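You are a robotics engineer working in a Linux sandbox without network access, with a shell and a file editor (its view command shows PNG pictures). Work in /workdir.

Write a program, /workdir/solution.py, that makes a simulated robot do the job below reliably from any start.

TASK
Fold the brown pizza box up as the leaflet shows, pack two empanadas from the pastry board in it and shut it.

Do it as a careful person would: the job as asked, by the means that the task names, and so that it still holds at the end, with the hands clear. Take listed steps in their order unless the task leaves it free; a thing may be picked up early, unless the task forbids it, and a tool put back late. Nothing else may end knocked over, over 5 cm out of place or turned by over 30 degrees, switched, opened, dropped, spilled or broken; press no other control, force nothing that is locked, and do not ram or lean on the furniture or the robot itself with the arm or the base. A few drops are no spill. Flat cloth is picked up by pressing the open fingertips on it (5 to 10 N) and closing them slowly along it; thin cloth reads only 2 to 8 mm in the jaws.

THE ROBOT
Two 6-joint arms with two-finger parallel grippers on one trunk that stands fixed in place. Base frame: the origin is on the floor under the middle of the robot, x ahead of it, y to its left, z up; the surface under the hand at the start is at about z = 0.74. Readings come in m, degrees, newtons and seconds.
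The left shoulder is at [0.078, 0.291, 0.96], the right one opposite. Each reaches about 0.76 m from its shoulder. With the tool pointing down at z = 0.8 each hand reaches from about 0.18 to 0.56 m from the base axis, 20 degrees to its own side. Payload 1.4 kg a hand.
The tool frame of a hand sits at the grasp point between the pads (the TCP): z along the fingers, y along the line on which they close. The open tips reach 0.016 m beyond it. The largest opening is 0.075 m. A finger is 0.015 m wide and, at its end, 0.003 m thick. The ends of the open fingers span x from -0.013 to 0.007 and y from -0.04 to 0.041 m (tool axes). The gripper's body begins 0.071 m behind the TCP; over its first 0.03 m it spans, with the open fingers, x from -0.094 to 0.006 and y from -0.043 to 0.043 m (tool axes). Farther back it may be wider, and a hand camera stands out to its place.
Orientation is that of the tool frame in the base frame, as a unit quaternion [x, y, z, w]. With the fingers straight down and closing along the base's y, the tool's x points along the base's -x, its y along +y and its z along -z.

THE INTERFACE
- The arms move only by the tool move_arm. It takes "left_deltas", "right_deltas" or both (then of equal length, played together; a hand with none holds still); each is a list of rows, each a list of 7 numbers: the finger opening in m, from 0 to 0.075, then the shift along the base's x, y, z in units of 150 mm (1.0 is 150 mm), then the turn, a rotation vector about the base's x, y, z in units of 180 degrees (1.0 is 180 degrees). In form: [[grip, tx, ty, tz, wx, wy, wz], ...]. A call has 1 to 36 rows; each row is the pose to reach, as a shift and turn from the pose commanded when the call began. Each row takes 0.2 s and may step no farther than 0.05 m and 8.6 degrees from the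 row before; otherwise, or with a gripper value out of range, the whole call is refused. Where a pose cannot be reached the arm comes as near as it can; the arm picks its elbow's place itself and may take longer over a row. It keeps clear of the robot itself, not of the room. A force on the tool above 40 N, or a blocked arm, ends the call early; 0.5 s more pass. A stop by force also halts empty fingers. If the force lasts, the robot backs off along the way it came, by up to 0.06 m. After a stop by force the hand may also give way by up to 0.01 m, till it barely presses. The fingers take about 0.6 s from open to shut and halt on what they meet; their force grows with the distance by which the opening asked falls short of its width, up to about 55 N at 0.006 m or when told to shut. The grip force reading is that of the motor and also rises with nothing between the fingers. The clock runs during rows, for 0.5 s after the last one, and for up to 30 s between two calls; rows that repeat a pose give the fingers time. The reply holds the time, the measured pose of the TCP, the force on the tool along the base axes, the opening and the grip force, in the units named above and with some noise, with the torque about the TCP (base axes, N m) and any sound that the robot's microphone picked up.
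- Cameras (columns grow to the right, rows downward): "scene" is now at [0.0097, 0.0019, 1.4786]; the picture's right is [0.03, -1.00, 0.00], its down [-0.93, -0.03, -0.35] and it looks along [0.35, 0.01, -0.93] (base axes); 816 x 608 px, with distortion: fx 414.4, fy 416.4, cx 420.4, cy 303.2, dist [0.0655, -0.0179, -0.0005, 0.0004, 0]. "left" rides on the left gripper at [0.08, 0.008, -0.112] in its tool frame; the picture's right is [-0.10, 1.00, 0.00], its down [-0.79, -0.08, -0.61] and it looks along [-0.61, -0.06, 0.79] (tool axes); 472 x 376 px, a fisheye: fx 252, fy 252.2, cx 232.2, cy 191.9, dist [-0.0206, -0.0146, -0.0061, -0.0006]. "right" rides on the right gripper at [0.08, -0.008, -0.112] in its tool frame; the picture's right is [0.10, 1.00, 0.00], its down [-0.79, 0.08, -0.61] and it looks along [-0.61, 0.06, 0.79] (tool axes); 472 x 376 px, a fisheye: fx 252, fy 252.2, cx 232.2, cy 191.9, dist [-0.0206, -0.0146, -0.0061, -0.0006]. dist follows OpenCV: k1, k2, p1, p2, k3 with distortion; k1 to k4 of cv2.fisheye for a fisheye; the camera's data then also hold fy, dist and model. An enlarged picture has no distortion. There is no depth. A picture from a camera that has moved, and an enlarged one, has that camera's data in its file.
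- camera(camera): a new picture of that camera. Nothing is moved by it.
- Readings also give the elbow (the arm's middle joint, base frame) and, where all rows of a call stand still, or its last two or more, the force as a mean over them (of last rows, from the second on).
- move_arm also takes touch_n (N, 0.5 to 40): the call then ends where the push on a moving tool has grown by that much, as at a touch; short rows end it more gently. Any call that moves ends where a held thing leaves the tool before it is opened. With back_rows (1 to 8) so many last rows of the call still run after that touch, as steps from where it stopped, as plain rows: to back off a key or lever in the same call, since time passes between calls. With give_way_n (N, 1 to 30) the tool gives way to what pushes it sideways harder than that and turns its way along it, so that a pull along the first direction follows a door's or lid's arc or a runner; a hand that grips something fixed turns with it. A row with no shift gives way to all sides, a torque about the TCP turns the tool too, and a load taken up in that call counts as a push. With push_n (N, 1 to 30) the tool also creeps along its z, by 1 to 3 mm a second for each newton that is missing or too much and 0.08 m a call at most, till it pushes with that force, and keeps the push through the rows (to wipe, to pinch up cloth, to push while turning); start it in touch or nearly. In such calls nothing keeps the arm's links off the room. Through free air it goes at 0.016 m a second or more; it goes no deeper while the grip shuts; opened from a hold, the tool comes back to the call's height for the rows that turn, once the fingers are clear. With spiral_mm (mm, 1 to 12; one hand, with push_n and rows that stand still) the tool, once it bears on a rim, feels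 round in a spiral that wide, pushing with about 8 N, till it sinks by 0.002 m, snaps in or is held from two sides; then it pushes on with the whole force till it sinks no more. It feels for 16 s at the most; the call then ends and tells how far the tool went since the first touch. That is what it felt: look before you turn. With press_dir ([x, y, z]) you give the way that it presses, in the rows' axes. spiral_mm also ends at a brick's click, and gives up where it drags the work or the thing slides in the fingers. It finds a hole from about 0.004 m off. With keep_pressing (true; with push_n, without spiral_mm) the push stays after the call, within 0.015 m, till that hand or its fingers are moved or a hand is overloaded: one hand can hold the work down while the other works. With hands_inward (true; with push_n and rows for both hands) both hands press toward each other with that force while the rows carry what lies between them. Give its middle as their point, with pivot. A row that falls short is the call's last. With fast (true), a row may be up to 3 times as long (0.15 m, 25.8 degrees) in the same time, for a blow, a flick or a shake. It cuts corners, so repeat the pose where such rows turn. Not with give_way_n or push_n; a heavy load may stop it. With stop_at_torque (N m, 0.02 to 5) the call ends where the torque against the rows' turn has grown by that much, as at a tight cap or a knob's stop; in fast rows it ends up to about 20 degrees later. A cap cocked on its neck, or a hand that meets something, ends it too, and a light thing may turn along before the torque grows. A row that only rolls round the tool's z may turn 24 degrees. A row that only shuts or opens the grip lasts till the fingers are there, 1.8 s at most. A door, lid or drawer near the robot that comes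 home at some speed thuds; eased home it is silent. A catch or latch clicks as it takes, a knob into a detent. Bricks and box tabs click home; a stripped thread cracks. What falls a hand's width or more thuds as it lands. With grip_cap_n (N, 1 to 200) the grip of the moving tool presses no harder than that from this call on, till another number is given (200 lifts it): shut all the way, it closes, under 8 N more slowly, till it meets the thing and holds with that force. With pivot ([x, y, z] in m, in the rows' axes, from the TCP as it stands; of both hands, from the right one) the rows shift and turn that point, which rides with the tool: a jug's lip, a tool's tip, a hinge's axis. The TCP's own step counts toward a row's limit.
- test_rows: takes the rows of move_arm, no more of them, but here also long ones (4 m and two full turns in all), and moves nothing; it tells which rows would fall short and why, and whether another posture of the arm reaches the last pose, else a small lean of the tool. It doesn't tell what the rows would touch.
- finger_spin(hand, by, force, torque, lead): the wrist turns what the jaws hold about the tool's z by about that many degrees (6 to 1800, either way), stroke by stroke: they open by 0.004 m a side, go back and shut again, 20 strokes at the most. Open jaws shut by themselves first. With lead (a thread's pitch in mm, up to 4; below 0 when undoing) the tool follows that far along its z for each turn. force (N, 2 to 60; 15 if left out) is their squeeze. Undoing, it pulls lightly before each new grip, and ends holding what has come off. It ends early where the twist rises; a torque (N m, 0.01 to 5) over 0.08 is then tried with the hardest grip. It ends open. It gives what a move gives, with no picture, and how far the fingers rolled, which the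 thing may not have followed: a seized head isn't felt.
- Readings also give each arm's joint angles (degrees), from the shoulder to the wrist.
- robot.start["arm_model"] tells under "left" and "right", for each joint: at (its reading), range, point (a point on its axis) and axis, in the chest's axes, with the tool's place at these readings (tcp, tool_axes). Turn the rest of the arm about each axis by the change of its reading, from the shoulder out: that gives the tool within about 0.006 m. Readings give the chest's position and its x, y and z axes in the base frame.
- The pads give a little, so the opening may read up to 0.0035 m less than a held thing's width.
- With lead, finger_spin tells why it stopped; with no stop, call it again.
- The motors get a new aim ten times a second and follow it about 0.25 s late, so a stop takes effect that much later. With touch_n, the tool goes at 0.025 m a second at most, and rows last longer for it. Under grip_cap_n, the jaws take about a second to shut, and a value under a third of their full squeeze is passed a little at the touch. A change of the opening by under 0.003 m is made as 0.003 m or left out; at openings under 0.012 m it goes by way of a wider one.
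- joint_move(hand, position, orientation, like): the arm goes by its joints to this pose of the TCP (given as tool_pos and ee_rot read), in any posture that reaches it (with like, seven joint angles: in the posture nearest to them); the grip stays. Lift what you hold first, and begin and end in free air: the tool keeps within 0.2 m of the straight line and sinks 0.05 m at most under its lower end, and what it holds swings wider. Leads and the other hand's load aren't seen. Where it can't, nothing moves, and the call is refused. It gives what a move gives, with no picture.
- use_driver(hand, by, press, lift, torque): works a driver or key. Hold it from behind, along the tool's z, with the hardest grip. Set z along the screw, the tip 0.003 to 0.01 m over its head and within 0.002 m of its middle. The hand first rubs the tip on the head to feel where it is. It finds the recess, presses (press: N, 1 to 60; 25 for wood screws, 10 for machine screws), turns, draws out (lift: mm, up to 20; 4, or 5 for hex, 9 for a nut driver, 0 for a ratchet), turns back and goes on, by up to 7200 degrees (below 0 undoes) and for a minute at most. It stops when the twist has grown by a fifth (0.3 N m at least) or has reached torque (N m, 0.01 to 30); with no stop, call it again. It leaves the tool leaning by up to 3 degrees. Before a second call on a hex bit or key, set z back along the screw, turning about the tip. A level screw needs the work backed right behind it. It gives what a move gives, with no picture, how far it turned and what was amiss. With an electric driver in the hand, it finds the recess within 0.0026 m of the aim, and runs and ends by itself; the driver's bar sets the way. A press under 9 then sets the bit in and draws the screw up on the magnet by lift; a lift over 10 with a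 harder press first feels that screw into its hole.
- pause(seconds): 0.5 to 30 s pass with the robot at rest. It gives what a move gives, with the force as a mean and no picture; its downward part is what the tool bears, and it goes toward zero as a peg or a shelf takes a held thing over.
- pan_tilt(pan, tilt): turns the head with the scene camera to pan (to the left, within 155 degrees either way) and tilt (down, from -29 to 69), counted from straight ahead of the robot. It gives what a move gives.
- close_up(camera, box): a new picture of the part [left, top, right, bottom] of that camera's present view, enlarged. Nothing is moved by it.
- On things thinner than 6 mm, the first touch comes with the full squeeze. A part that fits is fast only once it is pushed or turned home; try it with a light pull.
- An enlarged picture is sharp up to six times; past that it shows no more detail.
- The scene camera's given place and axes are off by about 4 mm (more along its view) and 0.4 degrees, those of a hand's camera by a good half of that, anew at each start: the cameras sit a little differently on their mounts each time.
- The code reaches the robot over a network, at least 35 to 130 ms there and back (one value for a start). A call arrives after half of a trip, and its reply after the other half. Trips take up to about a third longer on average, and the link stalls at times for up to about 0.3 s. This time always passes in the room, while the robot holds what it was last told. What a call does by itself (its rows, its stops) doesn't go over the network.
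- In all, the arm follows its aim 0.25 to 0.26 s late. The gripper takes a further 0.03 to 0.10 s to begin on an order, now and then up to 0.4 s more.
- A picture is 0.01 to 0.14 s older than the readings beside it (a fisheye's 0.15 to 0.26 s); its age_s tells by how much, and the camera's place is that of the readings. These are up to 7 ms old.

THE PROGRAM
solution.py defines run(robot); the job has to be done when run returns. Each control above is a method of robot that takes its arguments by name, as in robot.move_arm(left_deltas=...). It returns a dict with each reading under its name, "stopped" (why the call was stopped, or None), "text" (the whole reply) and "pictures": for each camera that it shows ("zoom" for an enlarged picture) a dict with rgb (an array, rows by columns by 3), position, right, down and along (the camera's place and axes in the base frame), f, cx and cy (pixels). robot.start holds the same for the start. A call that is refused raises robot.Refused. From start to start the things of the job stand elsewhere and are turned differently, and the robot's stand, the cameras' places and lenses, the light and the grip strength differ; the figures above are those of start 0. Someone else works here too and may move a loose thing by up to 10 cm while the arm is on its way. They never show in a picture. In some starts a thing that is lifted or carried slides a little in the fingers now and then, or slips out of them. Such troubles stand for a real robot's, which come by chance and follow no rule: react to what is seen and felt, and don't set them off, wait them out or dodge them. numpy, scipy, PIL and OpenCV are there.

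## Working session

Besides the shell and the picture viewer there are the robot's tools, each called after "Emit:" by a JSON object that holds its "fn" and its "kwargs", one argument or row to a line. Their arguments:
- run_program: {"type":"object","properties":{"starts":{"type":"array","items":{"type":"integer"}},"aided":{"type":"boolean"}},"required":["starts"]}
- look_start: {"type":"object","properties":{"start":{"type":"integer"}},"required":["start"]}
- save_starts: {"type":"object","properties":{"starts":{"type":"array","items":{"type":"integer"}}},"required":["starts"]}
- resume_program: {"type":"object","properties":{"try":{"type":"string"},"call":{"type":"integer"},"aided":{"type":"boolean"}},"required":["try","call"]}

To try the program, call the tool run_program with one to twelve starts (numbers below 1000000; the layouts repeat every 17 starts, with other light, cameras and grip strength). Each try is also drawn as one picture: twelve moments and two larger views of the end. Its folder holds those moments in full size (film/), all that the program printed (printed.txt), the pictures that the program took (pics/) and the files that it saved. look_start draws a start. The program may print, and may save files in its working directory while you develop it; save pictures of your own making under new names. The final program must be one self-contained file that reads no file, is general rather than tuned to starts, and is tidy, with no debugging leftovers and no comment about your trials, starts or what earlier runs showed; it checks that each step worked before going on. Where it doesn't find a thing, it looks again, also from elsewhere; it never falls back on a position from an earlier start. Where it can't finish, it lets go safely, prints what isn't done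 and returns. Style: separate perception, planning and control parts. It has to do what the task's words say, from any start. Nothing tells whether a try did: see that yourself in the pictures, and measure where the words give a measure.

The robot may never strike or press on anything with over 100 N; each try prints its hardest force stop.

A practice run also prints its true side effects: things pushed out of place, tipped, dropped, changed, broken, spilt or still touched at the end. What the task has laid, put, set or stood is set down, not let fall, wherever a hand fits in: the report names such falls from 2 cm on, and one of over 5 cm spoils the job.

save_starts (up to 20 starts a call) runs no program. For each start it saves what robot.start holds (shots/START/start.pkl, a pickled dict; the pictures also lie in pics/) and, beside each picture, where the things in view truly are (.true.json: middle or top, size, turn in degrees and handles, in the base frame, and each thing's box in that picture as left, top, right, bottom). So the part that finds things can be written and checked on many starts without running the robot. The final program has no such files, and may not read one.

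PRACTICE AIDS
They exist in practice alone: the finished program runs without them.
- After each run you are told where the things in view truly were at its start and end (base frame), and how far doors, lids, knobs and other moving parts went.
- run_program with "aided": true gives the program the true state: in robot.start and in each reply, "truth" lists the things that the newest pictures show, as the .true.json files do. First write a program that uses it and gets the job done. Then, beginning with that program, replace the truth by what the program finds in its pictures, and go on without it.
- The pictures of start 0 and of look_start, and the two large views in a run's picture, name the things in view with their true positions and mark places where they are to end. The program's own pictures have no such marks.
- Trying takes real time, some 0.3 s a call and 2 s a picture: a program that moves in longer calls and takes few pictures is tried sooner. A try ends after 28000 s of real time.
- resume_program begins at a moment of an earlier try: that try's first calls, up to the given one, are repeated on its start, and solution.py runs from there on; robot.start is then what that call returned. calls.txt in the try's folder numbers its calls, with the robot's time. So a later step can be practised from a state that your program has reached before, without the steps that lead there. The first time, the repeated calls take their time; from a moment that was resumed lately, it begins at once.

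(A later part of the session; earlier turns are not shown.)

```bash
cd /workdir && python3 dev/lg.py '076_start41' 480 562; python3 dev/lg.py '076_start45' 545 632; python3 dev/lg.py '076_start50' 463 554
```

```text
== 076_start41
484 LOOK [383.8 137.3 -2.6] err[-1.2 6.3 0.4]
485 empanadas [(([372.5, -175.7]), (754.0), 95), (([461.1, -145.3]), (754.0), 104)] TRUE [(([460., -153., 769]), 113), (([371., -180., 769]), 101)]
485 strokes (FrontWall(right, 180, [-12 0]), Hold(left, 135, [15 25]))
488 GLANCE LEFT [381.3 136.5 -2] err[-3.7 5.5 1]
490 Hold l [2.2 52.7 0.5] > [0 50 3] F [0 0 -24] o0 |385,131,-3
493 GLANCE RIGHT [382.8 134.3 -2.1] err[-2.2 3.3 0.9]
495 FrontWall r [-1 -182.1 8.5] > [0 -182 9] F [0 0 0] o0 |385,131,-3
497 FrontWall r [-2.2 -164.4 -0.3] > [0 -171 0] F [0 5 0] o0 |385,131,-3
499 FrontWall r [-2.2 -152.1 33.3] > [0 -158 35] F [0 4 -1] o0 W=12 IW=23 WT=10 |385,131,-3
501 FrontWall r [-1.7 -133.6 57.9] > [0 -135 61] F [0 3 -1] o0 W=32 IW=24 WT=11 |385,131,-3
503 FrontWall r [-0 -80.3 78.6] > [0 -83 79] F [0 2 -1] o0 W=73 IW=22 WT=10 |385,131,-3
505 FrontWall r [-0.1 -58.4 78] > [0 -68 81] F [0 3 -1] o0 FFE=91 W=91 IW=20 WT=8 |385,131,-3
507 FrontWall r [-1.6 -60.4 73.9] > [0 -67 74] F [0 3 -3] o25 FFE=94 IW=31 NFE=96 WT=17 |385,131,-3
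509 FrontWall r [0.1 -49 60.5] > [0 -56 63] F [0 2 -4] o22 IW=33 WT=39 |385,131,-3
511 FrontWall r [-1 -47.8 49.1] > [0 -52 53] F [0 0 -4] o22 FFE=97 WT=55 |385,131,-3
513 FrontWall r [-1 -47.8 48.4] > [0 -54 46] F [0 0 -8] o22 FFE=95 W=89 IW=31 NFE=94 WT=59 |385,131,-3
515 FrontWall r [-1.5 -50.4 46.6] > [0 -54 46] F [0 0 -14] o22 FFE=93 W=86 IW=28 NFE=93 WT=67 |385,131,-3
517 FrontWall r [-1.5 -53.8 44.5] > [0 -54 46] F [0 0 -20] o22 FFE=89 FS=86 W=83 NFE=89 NS=86 WT=75 |385,131,-3
519 FrontWall r [-2.2 -54.8 43.4] > [0 -54 46] F [0 0 -26] o22 IW=28 NS=86 WT=77 |385,131,-3
521 FrontWall r [0.1 -55.3 53.6] > [0 -54 50] F [0 0 -3] o22 FFE=88 FS=84 W=77 IW=24 NFE=88 NS=85 WT=69 |385,131,-3
523 FrontWall r [-0.9 -64.8 49.5] > [0 -69 50] F [0 0 -3] o50 W=81 IW=26 NFE=90 WT=70 |385,131,-3
525 FrontWall r [-1.3 -65.6 34.2] > [0 -66 43] F [0 -1 -5] o50 FFE=89 FS=88 W=84 IW=32 NS=89 WT=83 |385,131,-3
527 FrontWall r [-0.1 -68.3 27.6] > [0 -66 33] F [0 -3 -4] o47 FS=90 W=85 IW=39 NFE=89 NS=90 WT=86 |385,131,-3
529 FrontWall r [-0 -70.4 17.4] > [0 -65 23] F [0 -4 -3] o37 W=88 IW=50 WT=94 |385,131,-3
531 FrontWall r [-0.8 -68.8 11.1] > [0 -68 14] F [0 -4 -1] o26 IW=60 WT=97 |385,131,-3
533 FrontWall r [-0.4 -65.3 11.3] > [0 -73 14] F [0 0 1] o20 IW=73 WT=89 |385,131,-3
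535 FrontWall r [-0.6 -70 11.9] > [0 -73 14] F [0 0 1] o9 FS=88 W=90 IW=108 NS=88 WT=72 |385,131,-3
537 FrontWall r [-0.2 -69.5 13.9] > [0 -73 14] F [0 0 0] o34 IW=104 WT=75 |385,130,-3
539 FrontWall r [0.2 -69.3 29.5] > [0 -73 27] F [0 0 0] o24 |385,130,-3
541 FrontWall r [-0.2 -69.3 31.9] > [0 -73 27] F [0 0 0] o9 |385,130,-3
543 FrontWall r [-2.3 -72.1 30] > [0 -73 14] F [0 0 -12] o9 |385,130,-3
545 TEXT heard: click, click
545 FrontWall r [-4.5 -75.6 24.1] > [0 -73 14] F [0 0 -20] o9 IW=100 WT=80 |385,130,-3
547 FrontWall r [-7.3 -76.9 1.8] > [0 -73 14] F [0 0 0] o30 IW=99 WT=80 |385,130,-3
549 FrontWall r [-0.2 -67 58.7] > [0 -72 60] F [0 0 0] o0 |385,130,-3
553 FrontWall r [-3.2 -77.2 43.3] > [0 -72 47] F [0 0 -15] o0 |385,130,-3
555 FrontWall r [0.3 -72.3 85] > [0 -72 85] F [0 0 0] o0 |385,130,-3
562 LOOK [383.3 136.5 -2.6] W:90/? WT:76/? IW:114/? err[-1.7 6.5 -0.6]
562 STEP bend the lid's far wing up box [383.3 136.5 -2.6] FBE=88 FFE=88 FS=90 W=89 IW=99 NBE=88 NFE=88 NS=90 WT=80 TRUE FBE=84 FFE=90 FS=88 W=89 IW=99 NBE=89 NFE=90 NS=88 WT=80 |385,130,-2
562 strokes (FirstLift(left, 90, [0 0]),)
== 076_start45
545 LOOK [386.5 90.8 6.8] NS:88/88 err[-3.5 4.8 -0.2]
545 STEP fold the front wall over and click its tabs in box [386.5 90.8 6.8] FBE=83 FFE=87 FS=86 IW=12 NBE=88 NFE=90 NS=88 TRUE FBE=82 FFE=87 FS=86 IW=12 NBE=87 NFE=90 NS=88 |390,86,7
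545 strokes (FrontWall(right, 180, [-12 0]), Hold(left, 135, [15 25]))
548 GLANCE LEFT [386.8 91.3 6.6] err[-3.2 5.3 -0.4]
550 Hold l [2.5 51.8 -0.4] > [0 50 3] F [0 0 -24] o0 |390,86,7
553 GLANCE RIGHT [384 87.2 7.6] err[-6 1.2 0.6]
555 FrontWall r [1.5 -181.6 10.6] > [0 -182 9] F [0 0 0] o0 |390,86,7
559 FrontWall r [-3.3 -165.2 -0.1] > [0 -171 0] F [0 5 0] o0 IW=12 WT=1 |390,86,7
561 FrontWall r [-3 -152.9 32.5] > [0 -158 35] F [0 4 -1] o0 W=12 IW=26 WT=10 |390,87,7
563 FrontWall r [-2.4 -135.4 54.6] > [0 -135 61] F [0 3 -1] o0 W=28 IW=28 WT=12 |390,87,7
565 FrontWall r [-1.4 -79.8 79.8] > [0 -83 79] F [0 2 -1] o0 W=73 IW=25 WT=10 |390,87,7
567 FrontWall r [-1.3 -58.3 79.8] > [0 -68 81] F [0 3 -1] o0 FFE=90 W=90 IW=22 WT=8 |390,87,7
569 FrontWall r [-2.8 -57.6 75] > [0 -67 74] F [0 3 -3] o25 FFE=90 IW=34 WT=16 |390,87,7
571 FrontWall r [-2.6 -47.9 59.2] > [0 -56 63] F [0 2 -4] o22 FFE=92 IW=39 WT=36 |390,87,7
573 FrontWall r [-2.4 -46.4 50.2] > [0 -52 53] F [0 0 -4] o22 FFE=93 WT=49 |390,87,7
575 FrontWall r [-3 -48.2 43.3] > [0 -54 46] F [0 0 -8] o22 FFE=89 FS=87 W=85 IW=37 WT=76 |390,87,7
577 FrontWall r [-3.8 -48.3 38.3] > [0 -54 46] F [0 0 -14] o21 FS=90 W=86 IW=38 NFE=89 NS=90 WT=91 |390,87,7
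579 FrontWall r [-6.1 -43.3 15.3] > [0 -54 46] F [0 0 -20] o21 W=88 IW=60 WT=97 |390,87,7
581 FrontWall r [-1.4 -46.3 47.4] > [0 -54 50] F [0 0 -3] o22 FFE=88 FS=88 W=73 IW=37 NS=89 WT=72 |390,87,7
583 FrontWall r [-3.7 -75.2 44] > [0 -69 50] F [0 0 -3] o50 FFE=87 FS=86 W=33 IW=35 NS=88 WT=63 |390,87,7
585 FrontWall r [-4.8 -84.9 31.5] > [0 -66 43] F [0 -1 -5] o50 W=19 WT=69 |390,87,7
587 FrontWall r [-9.3 -94.9 18.3] > [0 -66 33] F [0 -3 -4] o47 W=27 IW=30 WT=52 |390,87,7
589 FrontWall r [-12.4 -98.9 8.6] > [0 -65 23] F [0 -4 -3] o36 W=30 WT=51 |390,87,7
591 FrontWall r [-12.3 -98.8 10.5] > [0 -68 14] F [0 -4 -1] o28 W=32 WT=64 |390,87,7
593 FrontWall r [-12.5 -92.2 28.1] > [0 -73 14] F [0 0 1] o9 W=56 IW=9 WT=40 |390,87,7
595 FrontWall r [-0.8 -82.5 27.5] > [0 -73 14] F [0 0 0] o34 W=52 IW=22 WT=41 |390,87,7
597 FrontWall r [0.6 -83.6 27.9] > [0 -73 27] F [0 0 0] o24 W=56 |390,87,7
599 FrontWall r [0.2 -88.1 31.9] > [0 -73 27] F [0 0 0] o7 W=62 IW=9 WT=30 |390,87,7
601 FrontWall r [-3.2 -102.7 18.3] > [0 -73 14] F [0 0 -12] o10 W=32 WT=63 |390,87,7
603 FrontWall r [-4.5 -113.5 1] > [0 -73 14] F [0 0 -20] o3 IW=16 WT=83 |390,87,7
605 FrontWall r [-6.8 -115.1 -1.3] > [0 -73 14] F [0 0 -26] o3 |390,87,7
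607 FrontWall r [-9.1 -116.5 -5.9] > [0 -73 14] F [0 0 -32] o3 |390,87,7
609 FrontWall r [-2.4 -125.2 5.4] > [0 -73 14] F [0 0 0] o29 IW=19 WT=51 |390,87,7
611 FrontWall r [-2.2 -95.2 26.7] > [0 -73 27] F [0 0 0] o24 W=33 IW=27 WT=59 |390,87,7
613 FrontWall r [-3.5 -103.8 30.4] > [0 -73 27] F [0 0 0] o3 W=37 IW=10 WT=51 |390,87,7
615 FrontWall r [-6.9 -113.6 3.3] > [0 -73 14] F [0 0 -12] o3 IW=17 WT=83 |390,87,7
617 FrontWall r [-7.5 -114 2.3] > [0 -73 14] F [0 0 -20] o3 IW=19 WT=80 |390,87,7
619 FrontWall r [-10 -115.3 -0] > [0 -73 14] F [0 0 -26] o3 IW=20 |390,87,7
621 FrontWall r [-12.3 -116.7 -5.5] > [0 -73 14] F [0 0 -32] o4 IW=21 |390,87,7
623 FrontWall r [-5.8 -124.7 5.1] > [0 -73 14] F [0 0 0] o29 WT=51 |390,87,7
625 FrontWall r [-0.5 -83.5 88.1] > [0 -80 90] F [0 0 0] o75 W=16 IW=26 |390,87,7
632 LOOK [387.2 91.8 7.1] W:12/? WT:18/? IW:66/? err[-2.8 4.8 0.1]
632 STEP fold the front wall over and click its tabs in box [387.2 91.8 7.1] FBE=88 FFE=88 FS=90 W=16 IW=26 NBE=88 NFE=88 NS=90 WT=51 TRUE FBE=82 FFE=87 FS=86 W=16 IW=26 NBE=87 NFE=89 NS=88 WT=5
632 strokes (FrontWall(right, 180, [-12 0]), Hold(left, 135, [15 25]))
== 076_start50
463 LOOK [364.1 183.6 4.2] NS:89/90 err[-7.9 -8.4 0.2]
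463 STEP fold the front wall over and click its tabs in box [364.1 183.6 4.2] FBE=88 FFE=87 FS=82 IW=8 NBE=87 NFE=82 NS=90 TRUE FBE=88 FFE=87 FS=82 IW=8 NBE=87 NFE=82 NS=90 WT=2 |372,192,4
463 strokes (FrontWall(right, 180, [-25 0]), Hold(left, 135, [15 25]))
466 GLANCE LEFT [362.1 184.1 4.5] err[-9.9 -7.9 0.5]
468 Hold l [1.7 52.7 0.7] > [0 50 3] F [0 0 -24] o0 |372,192,4
471 GLANCE RIGHT [360.1 181.6 5.2] err[-11.9 -10.4 1.2]
473 FrontWall r [1.1 -181.9 5.1] > [0 -182 9] F [0 0 0] o0 |372,192,4
477 FrontWall r [-0.7 -167 1.6] > [0 -171 0] F [0 5 0] o0 |372,192,4
479 FrontWall r [0.2 -159.2 29.6] > [0 -158 35] F [0 4 -1] o0 W=9 IW=18 WT=10 |372,192,4
481 FrontWall r [0.5 -140.6 55.7] > [0 -135 61] F [0 3 -1] o0 W=26 IW=23 WT=14 |372,192,4
483 FrontWall r [4.3 -84.1 74.8] > [0 -83 79] F [0 2 -1] o0 W=75 IW=18 NFE=88 NS=86 WT=10 |372,192,4
485 FrontWall r [4.5 -64 75.4] > [0 -68 81] F [0 3 -1] o0 FFE=91 W=91 IW=17 NFE=90 |372,192,4
487 FrontWall r [2.7 -67.9 71.7] > [0 -67 74] F [0 3 -3] o25 FFE=93 IW=26 NFE=95 WT=20 |372,192,4
489 FrontWall r [3.7 -57.5 59.9] > [0 -56 63] F [0 2 -4] o22 FFE=95 IW=28 WT=44 |372,192,4
491 FrontWall r [3.1 -56.4 49.8] > [0 -52 53] F [0 0 -4] o22 FFE=98 FS=84 WT=62 |372,192,4
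493 FrontWall r [2.8 -54.9 49.6] > [0 -55 46] F [0 0 -8] o19 IW=26 WT=64 |372,192,4
495 FrontWall r [1.7 -54.9 47.3] > [0 -55 46] F [0 0 -14] o19 IW=25 WT=65 |372,192,4
497 FrontWall r [-0.5 -56.4 44.9] > [0 -55 46] F [0 0 -20] o19 FS=86 IW=20 NS=86 WT=72 |372,192,4
499 FrontWall r [-2.3 -61.2 40.3] > [0 -55 46] F [0 0 -26] o19 FFE=91 FS=88 W=84 IW=14 NFE=89 NS=88 WT=87 |372,192,4
501 FrontWall r [4.2 -63.2 51.6] > [0 -55 50] F [0 0 -3] o19 FFE=88 FS=86 W=78 IW=18 WT=81 |372,192,4
503 FrontWall r [3.4 -69.3 48.2] > [0 -70 50] F [0 0 -3] o50 FFE=94 W=88 IW=20 WT=77 |372,192,4
505 FrontWall r [1 -71 32.9] > [0 -66 43] F [0 -1 -5] o50 FS=90 W=91 IW=24 NFE=91 NS=90 WT=94 |372,192,4
507 FrontWall r [1.9 -74.4 27.1] > [0 -66 33] F [0 -3 -4] o47 FFE=92 W=90 IW=35 NFE=90 WT=98 |372,192,4
509 FrontWall r [2.7 -74 23.3] > [0 -65 23] F [0 -4 -3] o36 FFE=91 IW=46 |372,192,4
511 FrontWall r [3.1 -68.1 13.5] > [0 -68 14] F [0 -4 -1] o26 FFE=90 IW=58 |372,192,4
513 FrontWall r [4.3 -67.6 16.4] > [0 -73 14] F [0 0 1] o19 FFE=90 FS=89 W=89 IW=75 WT=87 |372,192,4
515 FrontWall r [3.7 -71.6 16.2] > [0 -73 14] F [0 0 1] o9 FS=88 W=90 IW=109 WT=71 |372,192,5
517 FrontWall r [4 -71.7 15.6] > [0 -73 14] F [0 0 0] o34 WT=70 |372,192,5
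519 FrontWall r [0.1 -75.6 22.1] > [0 -73 27] F [0 0 0] o24 |372,192,5
521 FrontWall r [0.5 -71.3 24.7] > [0 -73 27] F [0 0 0] o10 |372,192,4
523 FrontWall r [-2.7 -72.1 14.4] > [0 -73 14] F [0 0 -12] o10 |372,192,4
525 FrontWall r [-4.8 -72.6 -0.5] > [0 -73 14] F [0 0 -20] o11 |372,192,5
527 FrontWall r [-7.5 -74.6 -4.6] > [0 -73 14] F [0 0 -26] o10 |372,192,5
529 FrontWall r [-9.7 -75.8 -10.3] > [0 -73 14] F [0 0 -32] o10 |372,192,5
531 FrontWall r [-2 -79.5 4.8] > [0 -73 14] F [0 0 0] o30 |372,192,5
533 FrontWall r [1.7 -70.3 21.9] > [0 -73 27] F [0 0 0] o24 W=88 IW=94 |372,192,5
535 FrontWall r [1.7 -69.8 25.5] > [0 -73 27] F [0 0 0] o13 W=89 IW=99 WT=72 |372,192,5
537 FrontWall r [-1.2 -70.5 16.9] > [0 -73 14] F [0 0 -12] o13 FFE=90 IW=100 |372,192,5
539 FrontWall r [-3 -70.4 8] > [0 -73 14] F [0 0 -20] o14 FFE=91 W=90 IW=101 WT=71 |372,192,5
541 FrontWall r [-5.9 -73.2 -4.2] > [0 -73 14] F [0 0 -26] o13 FFE=90 W=90 IW=106 WT=70 |372,192,5
543 FrontWall r [-8.1 -75 -10.2] > [0 -73 14] F [0 0 -32] o13 |372,192,5
545 FrontWall r [-0.8 -77.2 4.6] > [0 -73 14] F [0 0 0] o30 |372,192,5
547 FrontWall r [2.4 -84.4 87.4] > [0 -80 90] F [0 0 0] o75 IW=105 |372,192,5
554 LOOK [364.6 183.6 4.6] W:52/? WT:67/? IW:52/? err[-7.4 -8.4 -0.4]
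554 STEP fold the front wall over and click its tabs in box [364.6 183.6 4.6] FBE=88 FFE=88 FS=90 W=52 IW=62 NBE=88 NFE=88 NS=90 WT=53 TRUE FBE=88 FFE=85 FS=85 W=52 IW=62 NBE=87 NFE=87 NS=90 WT=
554 strokes (FrontWall(right, 180, [-25 0]), Hold(left, 135, [15 25]))
```

```bash
cd /workdir && ls -la --time-style=full-iso runs/076_start41 | head -12; ls runs/076_start35 | head -30; tail -3 runs/076_start41/calls.txt | cut -c1-200; ls -la --time-style=full-iso runs/076_start41/ck_* | sort -k7 | awk '{print $7,$9}' | sed -n '1p;$p'; cat dev/env.py
```

```text
total 89580
drwxr-xr-x   5 agent agent    4096 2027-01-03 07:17:17.386643704 +0000 .
drwxr-xr-x 100 agent agent    4096 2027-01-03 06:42:45.598736745 +0000 ..
-rw-r--r--   1 agent agent   24742 1970-01-01 00:00:00.000000000 +0000 calls.txt
-rw-r--r--   1 agent agent 2675228 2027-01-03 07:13:46.214653187 +0000 ck_1023.pkl
-rw-r--r--   1 agent agent 2675186 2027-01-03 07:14:51.354373034 +0000 ck_1064.pkl
-rw-r--r--   1 agent agent 2675143 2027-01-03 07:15:51.442114144 +0000 ck_1105.pkl
-rw-r--r--   1 agent agent 2942392 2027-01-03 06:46:14.125235816 +0000 ck_112.pkl
-rw-r--r--   1 agent agent 2941619 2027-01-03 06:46:43.020858178 +0000 ck_132.pkl
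-rw-r--r--   1 agent agent 2942227 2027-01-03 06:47:14.928732130 +0000 ck_152.pkl
-rw-r--r--   1 agent agent 2941620 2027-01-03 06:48:31.916193942 +0000 ck_203.pkl
-rw-r--r--   1 agent agent 2941939 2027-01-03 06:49:02.399799537 +0000 ck_223.pkl
calls.txt
ck_108.pkl
ck_122.pkl
ck_142.pkl
ck_158.pkl
ck_209.pkl
ck_227.pkl
ck_274.pkl
ck_357.pkl
ck_434.pkl
ck_517.pkl
ck_90.pkl
film
film.png
log.txt
pics
printed.txt
solution.py
views
1144 1536.0 s close_up
1145 1538.3 s camera
1146 1538.6 s close_up
06:45:42.554728799 runs/076_start41/ck_92.pkl
07:15:51.442114144 runs/076_start41/ck_1105.pkl
import sys,os,pickle,json,time,numpy as np
sys.path.insert(0,'/workdir/dev'); import build
os.makedirs('/tmp/env',exist_ok=True); os.chdir('/tmp/env')
exec(compile(build.dev(dict(views=False)),'solution.py','exec'))
def start_of(st): return pickle.load(open(f'/workdir/shots/{st}/start.pkl','rb'))
class Free:
    def clear_of(s,*a): return True
    def on_table(s,*a): return True
def all_needs():
    needs,angles=[],{}
    for step in make_steps():
        needs+=[(step.what[:26]+f' {i}',step.teams,{**angles,**stage}) for i,stage in enumerate(step.stages)]
        angles={**angles,**step.result}
    return needs
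def why(P,stroke,spare):
    arm,keys=P.arms[stroke.hand],stroke.keys(); out=[]
    aims=[stroke.hover(),*keys] if type(stroke).hover is not Stroke.hover else keys
    for i,aim in enumerate(aims):
        q=arm.chain.joints(aim.tcp,aim.axes); qp=arm.pushing(q,aim.wrench)
        for tag,qq,m in (('q',q,4+2*spare),('qp',qp,2+2*spare)):
            room=np.degrees(np.minimum(qq-arm.chain.limits[:,0],arm.chain.limits[:,1]-qq))
            if room.min()<m: out.append(f'k{i}:{tag}j{room.argmin()}={room.min():.0f}')
        sh=Shape(arm.chain.linkage(q),aim.opening); sp=Shape(arm.chain.linkage(qp),aim.opening)
        if min(sh.shelf_gap,sp.shelf_gap)<8*spare: out.append(f'k{i}:shelf={min(sh.shelf_gap,sp.shelf_gap):.0f}')
        if not P.surroundings.clear_of(sh.hand,8+6*spare,stroke.at_food): out.append(f'k{i}:things')
        if not P.surroundings.on_table(sh.hand,5*spare): out.append(f'k{i}:offtable')
        b=aim.box or stroke.box
        if b.distance(sh.above_tips,stroke.touches)<0.8:
            out.append(f'k{i}:card '+','.join(f'{n}={b.distance(sh.above_tips,[m for m in PANELS if m!=n]):.1f}' for n in PANELS if n not in stroke.touches and b.distance(sh.above_tips,[m for m in PANELS if m!=n])<0.8))
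    return out
def explain(P,teams,spare,n=3):
    for team in teams:
        ok=[]
        for role in team:
            role=sorted(role,key=lambda s:s.cost); good=[s for s in role if P.shapes(s,spare)]; ok.append(good)
            print('    role',type(role[0]).__name__,role[0].hand,len(good),'of',len(role))
            if not good:
                for s in role[:n]: print('       ',s,why(P,s,spare))
        if len(ok)==2 and all(ok):
            res=[]
            for a in ok[0][:8]:
                for b in ok[1][:8]:
                    f,s=P.shapes(a,spare),P.shapes(b,spare)
                    g=[round(min(p.gap(q) for p,q in zip(x,y))) for x,y in itertools.zip_longest(f,s,fillvalue=s[-1])]; res.append((min(g),g,a,b))
            print('       best gap',max(res,key=lambda r:r[0]))
import glob
from PIL import Image, ImageDraw
def load_view(path):
    d=_load(path); v=d['view']; run=os.path.dirname(os.path.dirname(path))
    calls=[int(l.split()[0]) for l in open(run+'/calls.txt') if 'camera' in l or 'close_up' in l]
    fs=sorted((f for f in glob.glob(f"{run}/pics/*.png") if '/000_' not in f),key=lambda f:int(os.path.basename(f).split('_')[0]))
    v.rgb=np.array(Image.open(fs[calls.index(d['n'])]).convert('RGB')) if v.rgb is None else cv2.imdecode(v.rgb,1)
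    bits,shape=v.hidden; v.hidden=np.unpackbits(bits)[:shape[0]*shape[1]].reshape(shape); return d
def views(pattern,tag=''):
    for p in sorted(glob.glob(f'/workdir/runs/{pattern}/views/*.pkl')):
        d=_load(p)
        if d['tag'].startswith(tag): d=load_view(p); d['path']=p; d['name']=p.split('/')[3][4:]+':'+str(d['n']); yield d
def bright(rgb):
    a=rgb.astype(float); g=min(2.5,max(1,235/np.percentile(a,99))); return (255*np.clip(a*g/255,0,1)**0.85).astype('u1')
def overlay(view,box,colour=(0,255,0),img=None,k=1):
    if img is None:
        img=bright(view.rgb); img[view.hidden>0]=img[view.hidden>0]*0.7+(0,0,60); img=cv2.resize(img,None,fx=k,fy=k,interpolation=cv2.INTER_CUBIC)
    for c in box.corners().values():
        rim=np.vstack([np.linspace(a,b,5) for a,b in zip(c,np.roll(c,-1,0))])
        cv2.polylines(img,[np.round(((view.project(rim)+.5)*k-.5)*8).astype(np.int32)],True,colour,1,cv2.LINE_AA,shift=3)
    return img
def sheet(imgs,cols,W,path='/workdir/pics/s.png'):
    H=int(W*imgs[0][1].shape[0]/imgs[0][1].shape[1]); S=Image.new('RGB',(W*cols,H*((len(imgs)+cols-1)//cols)))
    for i,(name,im) in enumerate(imgs):
        im=Image.fromarray(np.ascontiguousarray(im)); k=min(W/im.width,H/im.height); im=im.resize((int(im.width*k),int(im.height*k)),Image.LANCZOS)
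        ImageDraw.Draw(im).text((3,3),str(name),fill='yellow'); S.paste(im,(i%cols*W,i//cols*H))
    S.save(path)
```

```bash
cd /workdir && for s in 35 39 41 44 45 50; do echo == $s; grep -E "relocation|   drag|LOOK" runs/076_start$s/log.txt | awk '/relocation/{p=1;n=0} p{print} /LOOK/{n++; if(n==2)p=0}' | sed -E 's/ +/ /g; s/\[ /\[/g; s/ [0-9]+s / /; s/err.*//; s/Drag//g' | head -$([ $s = 35 ] && echo 8 || echo 22); done
```

```text
== 35
9 relocation ((left, 90, [0. 15.]), (right, 270, [0. -15.])) [355. 150. 15.] spare 1 serves 14 of 22
14 LOOK [353.9 153.9 29.1] 
18 drag [355. 150. 15.] [348.2 149.4 18.7] |358,153,26
20 drag [360.8 150.5 11.9] [357.4 151.5 14.2] |359,153,26
27 LOOK [355.4 152.2 26.1] 
276 relocation ((left, 90, [0. 15.]), (right, 270, [0. -15.])) [370. 180. 15.] spare 1 serves 9 of 17
281 LOOK [356.3 160.1 26.9] 
285 drag [370. 180. 15.] [386.1 178.5 7.2] |360,161,26
== 39
9 relocation ((left, 90, [0. 15.]), (right, 270, [0. -15.])) [460. 90. 15.] spare 1 serves 8 of 22
14 LOOK [466.2 66.7 -13.3] 
18 drag [460. 90. 15.] [454.3 86.9 15.1] |465,83,3
20 drag [464.8 92.7 14.9] [465.8 94.6 18.9] |466,85,3
22 drag [459.2 88.3 11.6] [462.1 93. 16.6] |466,85,3
24 drag [457.5 86. 10.7] [458.6 90.4 14.2] |466,85,3
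31 LOOK [466.9 86.1 2.9] 
189 relocation ((left, 90, [0. 15.]), (right, 270, [0. -15.])) [460. 90. 15.] spare 1 serves 7 of 21
194 LOOK [470.3 90.5 3.8] 
198 drag [460. 90. 15.] [454.4 89.3 17.1] |464,90,9
200 drag [464.8 90.6 13.2] [462. 91.4 12.9] |469,90,7
202 drag [462.3 89.3 15.3] [460.2 87.4 17.4] |468,89,9
204 drag [461.8 91.6 13.2] [463. 91.2 11.2] |466,90,6
211 LOOK [466.5 91.7 5.8] 
== 41
7 relocation ((left, 90, [0. 15.]), (right, 270, [0. -15.])) [415. 150. 15.] spare 1 serves 8 of 22
12 LOOK [486.9 177.7 31.7] 
16 drag [415. 150. 15.] [420.1 152.4 17.6] |436,152,23
18 drag [410.6 148. 12.8] [413.7 148.9 13.3] |429,149,20
20 drag [412.4 149.3 14.6] [410.3 149.4 16.1] |427,149,21
22 drag [416.7 149.9 13.7] [416.7 150.8 13.3] |430,150,20
29 LOOK [428.7 155.7 20.4] 
349 relocation ((left, 90, [0. 15.]), (right, 270, [0. -15.])) [385. 210. -5.] spare 1 serves 3 of 14
354 LOOK [426.3 154.4 20.4] 
358 drag [385. 210. -5.] [389. 211. -3.3] |394,194,3
360 drag [381.6 209.2 -6.4] [383. 209.2 -6.4] |391,194,2
362 drag [383.8 209.9 -5. ] [382.7 210.8 -4.6] |390,194,1
369 LOOK [388. 200. 1.5] 
372 relocation ((left, 90, [0. 15.]), (right, 270, [0. -15.])) [385. 210. -5.] spare 1 serves 3 of 14
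377 LOOK [388.2 199.8 1.4] 
381 drag [385. 210. -5.] [385.7 209.6 -7.5] |389,202,-3
383 drag [384.4 210.3 -2.9] [383.7 211.4 -2.4] |387,204,-2
385 drag [385.6 209.1 -5.4] [386. 208.3 -8.3] |388,202,-4
387 drag [384.7 210.7 -2.5] [384.6 210.7 -3.6] |387,203,-2
394 LOOK [385.5 208.5 -2. ] 
462 relocation ((left, 90, [0. 15.]), (right, 270, [0. -15.])) [385. 120. -5.] spare 1 serves 11 of 11
467 LOOK [387.8 211.8 -1.7] 
== 44
9 relocation ((left, 90, [0. 15.]), (right, 270, [0. -15.])) [325. 180. 5.] spare 1 serves 3 of 22
14 LOOK [322.9 86.3 1.6] 
18 drag [325. 180. 5.] [327.1 169.9 4.9] |326,146,4
20 drag [323.2 188.6 5.1] [325.5 180.9 5.2] |326,155,4
27 LOOK [325.8 155.8 4.7] 
== 45
9 relocation ((left, 90, [0. 15.]), (right, 270, [0. -15.])) [385. 90. 5.] spare 1 serves 22 of 22
14 LOOK [395.8 130.8 29.8] 
18 drag [385. 90. 5.] [379.5 93.5 4.6] |396,100,17
20 drag [389.7 87. 5.4] [386. 90.7 6.4] |400,98,17
27 LOOK [396.6 102.5 17.6] 
382 relocation ((left, 90, [0. 15.]), (right, 270, [0. -15.])) [385. 90. 5.] spare 1 serves 14 of 14
387 LOOK [398. 106.9 17.8] 
391 drag [385. 90. 5.] [383.9 90.9 2. ] |396,92,11
393 drag [386. 89.3 7.5] [384.7 90.3 8.3] |397,92,13
395 drag [386. 89.1 4.4] [384.5 89.9 3.9] |397,91,12
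402 LOOK [392.8 95. 12.2] 
405 relocation ((left, 90, [0. 15.]), (right, 270, [0. -15.])) [385. 90. 5.] spare 1 serves 14 of 14
410 LOOK [393.1 95. 12.1] 
414 drag [385. 90. 5.] [383.1 89.4 2.8] |392,87,8
416 drag [386.6 90.5 6.9] [387.6 90.5 8.6] |394,88,9
418 drag [384.2 90. 3.5] [382.5 88.8 0.7] |392,87,7
420 drag [386.4 91. 7.4] [386.3 90.7 8.2] |395,89,10
427 LOOK [390.7 92.9 10.3] 
430 relocation ((left, 90, [0. 15.]), (right, 270, [0. -15.])) [385. 90. 5.] spare 1 serves 14 of 14
435 LOOK [390.9 92.9 10.3] 
439 drag [385. 90. 5.] [383.7 89.2 3.1] |391,86,7
441 drag [386.1 90.7 6.6] [385.9 90.2 7.9] |392,87,8
== 50
9 relocation ((left, 90, [0. 15.]), (right, 270, [0. -15.])) [370. 150. 15.] spare 1 serves 8 of 22
14 LOOK [379.8 143.5 -6.4] 
18 drag [370. 150. 15.] [362.9 151.1 16.5] |383,160,4
20 drag [376. 149.1 13.7] [371.9 150.6 13.8] |389,159,3
27 LOOK [380.8 150.9 2.6] 
138 relocation ((left, 90, [0. 15.]), (right, 270, [0. -15.])) [370. 150. 5.] spare 1 serves 7 of 21
143 LOOK [382.5 152.2 2.5] 
147 drag [370. 150. 5.] [365.8 150.9 7.1] |379,159,5
149 drag [373.6 149.3 3.2] [388.6 149.2 -6.2] |379,159,5
151 drag [357.2 150. 11.8] [354.6 151.1 14.8] |364,158,12
153 drag [372.2 149.1 2.5] [387.8 150.8 -7.8] |363,158,12
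160 LOOK [355. 149.2 11.6] 
302 relocation ((left, 90, [0. 15.]), (right, 270, [0. -15.])) [370. 150. 15.] spare 1 serves 2 of 16
307 LOOK [352. 148.4 11.4] 
311 drag [370. 150. 15.] [371.5 151.1 15.6] |372,159,14
318 LOOK [364. 150.2 13.8] 
375 relocation ((left, 90, [0. 15.]), (right, 270, [0. -15.])) [370. 180. -5.] spare 1 serves 10 of 14
380 LOOK [364.5 150.5 13.7] 
384 drag [370. 180. -5.] [376.7 177.3 -6.5] |376,181,2
386 drag [364.3 182.3 -3.7] [364. 180.3 -1.5] |368,183,4
388 drag [370.3 181.7 -6.9] [376.9 179.8 -10.3] |371,185,1
390 drag [364.4 181.6 -2.1] [359.7 181.8 1.4] |367,185,4
```

View /workdir/runs/076_start35/film.png

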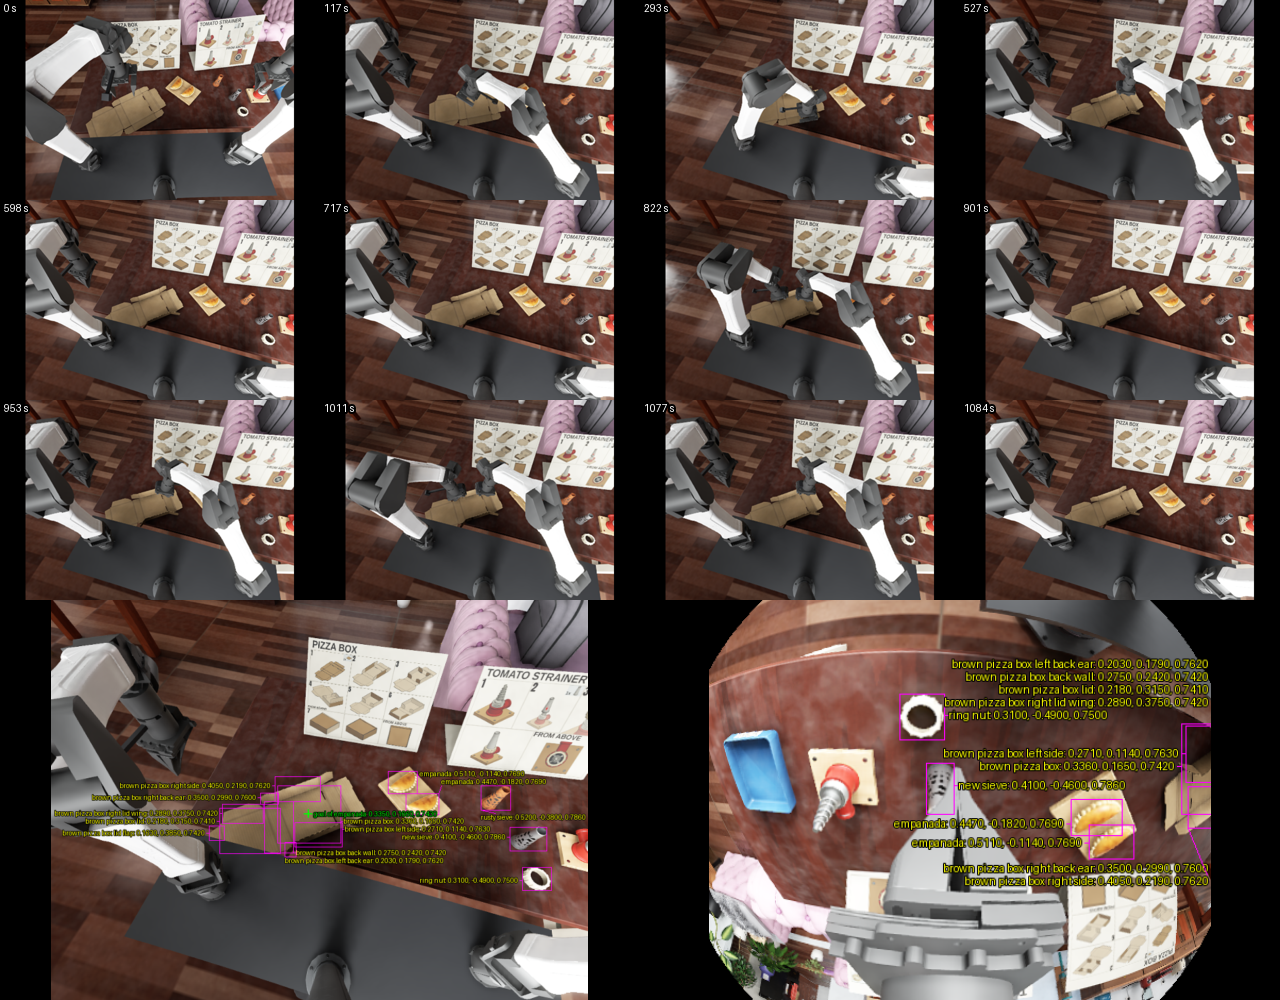

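```bash
cd /workdir && python3 dev/lg.py '076_start39' 211 322 | cut -c1-150; grep -h edges runs/076_*/log.txt; grep -h "strokes" runs/076_start39/log.txt | head -6
```

```text
== 076_start39
211 LOOK [466.5 91.7 5.8] err[0.5 1.7 -0.2]
212 empanadas [(([554.6, -225.4]), (754.0), 99), (([646.8, -209.2]), (754.0), 89)] TRUE [(([547., -222., 769]), 105), (([639., -206., 769]), 93)]
212 strokes (Sweep(left, 270, [0 30]), Hold(right, 230, [-20 -25]))
215 GLANCE RIGHT [469.4 91.8 6.4] err[3.4 1.8 0.4]
217 Hold r [-8.1 -22.3 -10] > [0 -15 3] F [0 0 -24] o0 |466,90,6
220 GLANCE LEFT [474.3 93.2 5.4] err[8.3 2.2 -0.6]
222 Sweep l [138 39.3 10.5] > [138 40 9] F [0 0 0] o0 |466,91,6
226 Sweep l [121.4 36.9 6.7] > [127 40 0] F [-6 0 0] o0 |466,91,6
228 Sweep l [117.5 36.5 15.6] > [121 40 18] F [-7 0 -1] o0 FS=18 |466,91,6
230 Sweep l [112.2 37.9 22.7] > [108 40 31] F [-4 0 -2] o0 FS=24 |465,91,6
232 Sweep l [82.5 36.6 23.1] > [100 40 35] F [-3 0 -1] o0 FS=7 |465,91,7
234 Sweep l [37.7 41.4 15.3] > [68 40 30] F [-4 0 -2] o0 |465,91,6
236 Sweep l [45.6 40.5 12.8] > [59 40 23] F [-1 0 -1] o0 |465,91,6
238 Sweep l [41 43.1 6.1] > [53 40 18] F [-3 0 -8] o0 |465,91,6
240 Sweep l [100.1 41.3 82.7] > [98 40 80] F [0 0 0] o0 |465,91,6
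247 LOOK [466.3 92.2 6.2] FS:6/? FFE:0/? FBE:0/? err[1.3 1.2 0.2]
247 STEP raise the far side box [466.3 92.2 6.2] FS=7 IW=7 TRUE FS=7 IW=7 WT=1 |465,91,6
247 strokes (Sweep(left, 270, [0 30]), Hold(right, 230, [-20 -25]))
250 GLANCE RIGHT [468.3 91.4 6.6] err[3.3 0.4 0.6]
252 Hold r [-7.6 -20.6 -8.8] > [0 -15 3] F [0 0 -24] o0 |466,91,7
255 GLANCE LEFT [473.8 94.2 5.8] err[7.8 3.2 -1.2]
257 Sweep l [138.2 39.4 8.9] > [138 40 9] F [0 0 0] o0 |466,91,7
259 Sweep l [121.5 37.2 6.2] > [127 40 0] F [-6 0 0] o0 |466,91,7
261 Sweep l [117.5 36.8 15.4] > [121 40 18] F [-7 0 -1] o0 FS=19 |466,91,7
263 Sweep l [111.2 39.5 21.4] > [108 40 31] F [-4 0 -2] o0 FS=25 |464,92,8
265 Sweep l [94.8 40.3 26.6] > [100 40 35] F [-3 0 -1] o0 FS=9 |464,92,8
267 Sweep l [49.7 39.8 21.1] > [77 40 33] F [-4 0 0] o0 |464,92,8
269 Sweep l [46.4 40.7 14.4] > [59 40 23] F [-1 0 -1] o0 |464,92,8
271 Sweep l [38.6 43.3 6.3] > [53 40 18] F [-3 0 -8] o0 |464,92,8
273 Sweep l [99.7 40.2 83.8] > [98 40 80] F [0 0 0] o0 |464,92,8
280 LOOK [464.6 93.2 7.5] FS:8/? FFE:0/? FBE:0/0 err[0.6 1.2 -0.5]
280 STEP raise the far side box [464.6 93.2 7.5] FS=9 IW=7 TRUE FS=9 IW=7 WT=1 |464,92,8
280 strokes (Sweep(left, 90, [0 30]), Hold(right, 270, [-20 -25]))
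283 GLANCE RIGHT [464.6 97.2 6.7] err[0.6 5.2 -1.3]
285 Hold r [-30.2 -19.3 -9] > [-20 -15 3] F [0 0 -24] o0 |464,92,8
288 GLANCE LEFT [479.9 97.1 8.7] err[15.9 5.1 0.7]
290 Sweep l [137.3 38.3 6.9] > [138 40 9] F [0 0 0] o0 |464,92,8
294 Sweep l [118.1 40.9 5.2] > [127 40 0] F [-6 0 0] o0 |464,92,8
296 Sweep l [114.1 40.3 12.1] > [121 40 18] F [-7 0 -1] o0 FS=19 |464,92,8
298 Sweep l [109.1 39.9 19.1] > [108 40 30] F [-4 0 -2] o0 FS=29 |464,92,8
300 Sweep l [104.7 39.8 24.9] > [100 40 34] F [-3 0 -1] o0 FS=38 |464,92,8
302 Sweep l [91.6 39.5 36.4] > [85 40 33] F [-4 0 1] o0 FS=62 |464,92,8
304 Sweep l [82.6 39.8 39.5] > [75 40 32] F [-4 0 -1] o0 FS=74 |464,92,8
306 Sweep l [74.2 39.6 40.1] > [69 40 30] F [-5 0 -2] o0 FS=86 |464,92,8
308 Sweep l [54.7 40.3 31.3] > [63 40 27] F [-5 0 -3] o0 FS=118 |464,92,8
310 Sweep l [47.4 40.7 25.1] > [59 40 23] F [-5 0 -4] o0 FBE=-2 FFE=-2 FS=135 |464,92,8
312 Sweep l [51.2 39.7 20.7] > [53 40 18] F [-3 0 -8] o0 FBE=-3 FFE=-3 FS=136 |464,92,8
314 Sweep l [97.4 39.1 81.6] > [97 40 80] F [0 0 0] o0 FBE=-1 FFE=-1 FS=75 |464,92,8
321 LOOK [465.1 93.7 7.7] FS:76/? FFE:-0/? FBE:-2/-1 err[1.1 0.7 -0.3]
321 STEP raise the far side box [465.1 93.7 7.7] FBE=-1 FFE=-1 FS=75 IW=7 TRUE FBE=-1 FFE=-1 FS=75 IW=7 WT=1 |464,93,8
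321 strokes (Sweep(left, 90, [0 30]), Hold(right, 270, [-20 -25]))
7 6s edges ((218.0), (519.9243008125884))
7 5s edges ((320.0), (522.9574564905072))
5 4s edges ((270.0), (475.24236665417914))
7 7s edges ((215.47085132541054), (570.1255128047216))
7 7s edges ((218.0), (477.6879993784801))
7 7s edges ((218.0), (510.660465102967))
92 130s strokes (FirstLift(right, 180, [-20.   0.]),)
112 154s strokes (FirstLift(right, 180, [-20.   0.]),)
130 175s strokes (FirstLift(left, 270, [-0. -0.]),)
139 191s strokes (FirstLift(left, 270, [0. 8.]),)
155 216s strokes (FirstLift(left, 270, [0. 8.]),)
171 236s strokes (FirstLift(left, 270, [0. 8.]),)
```

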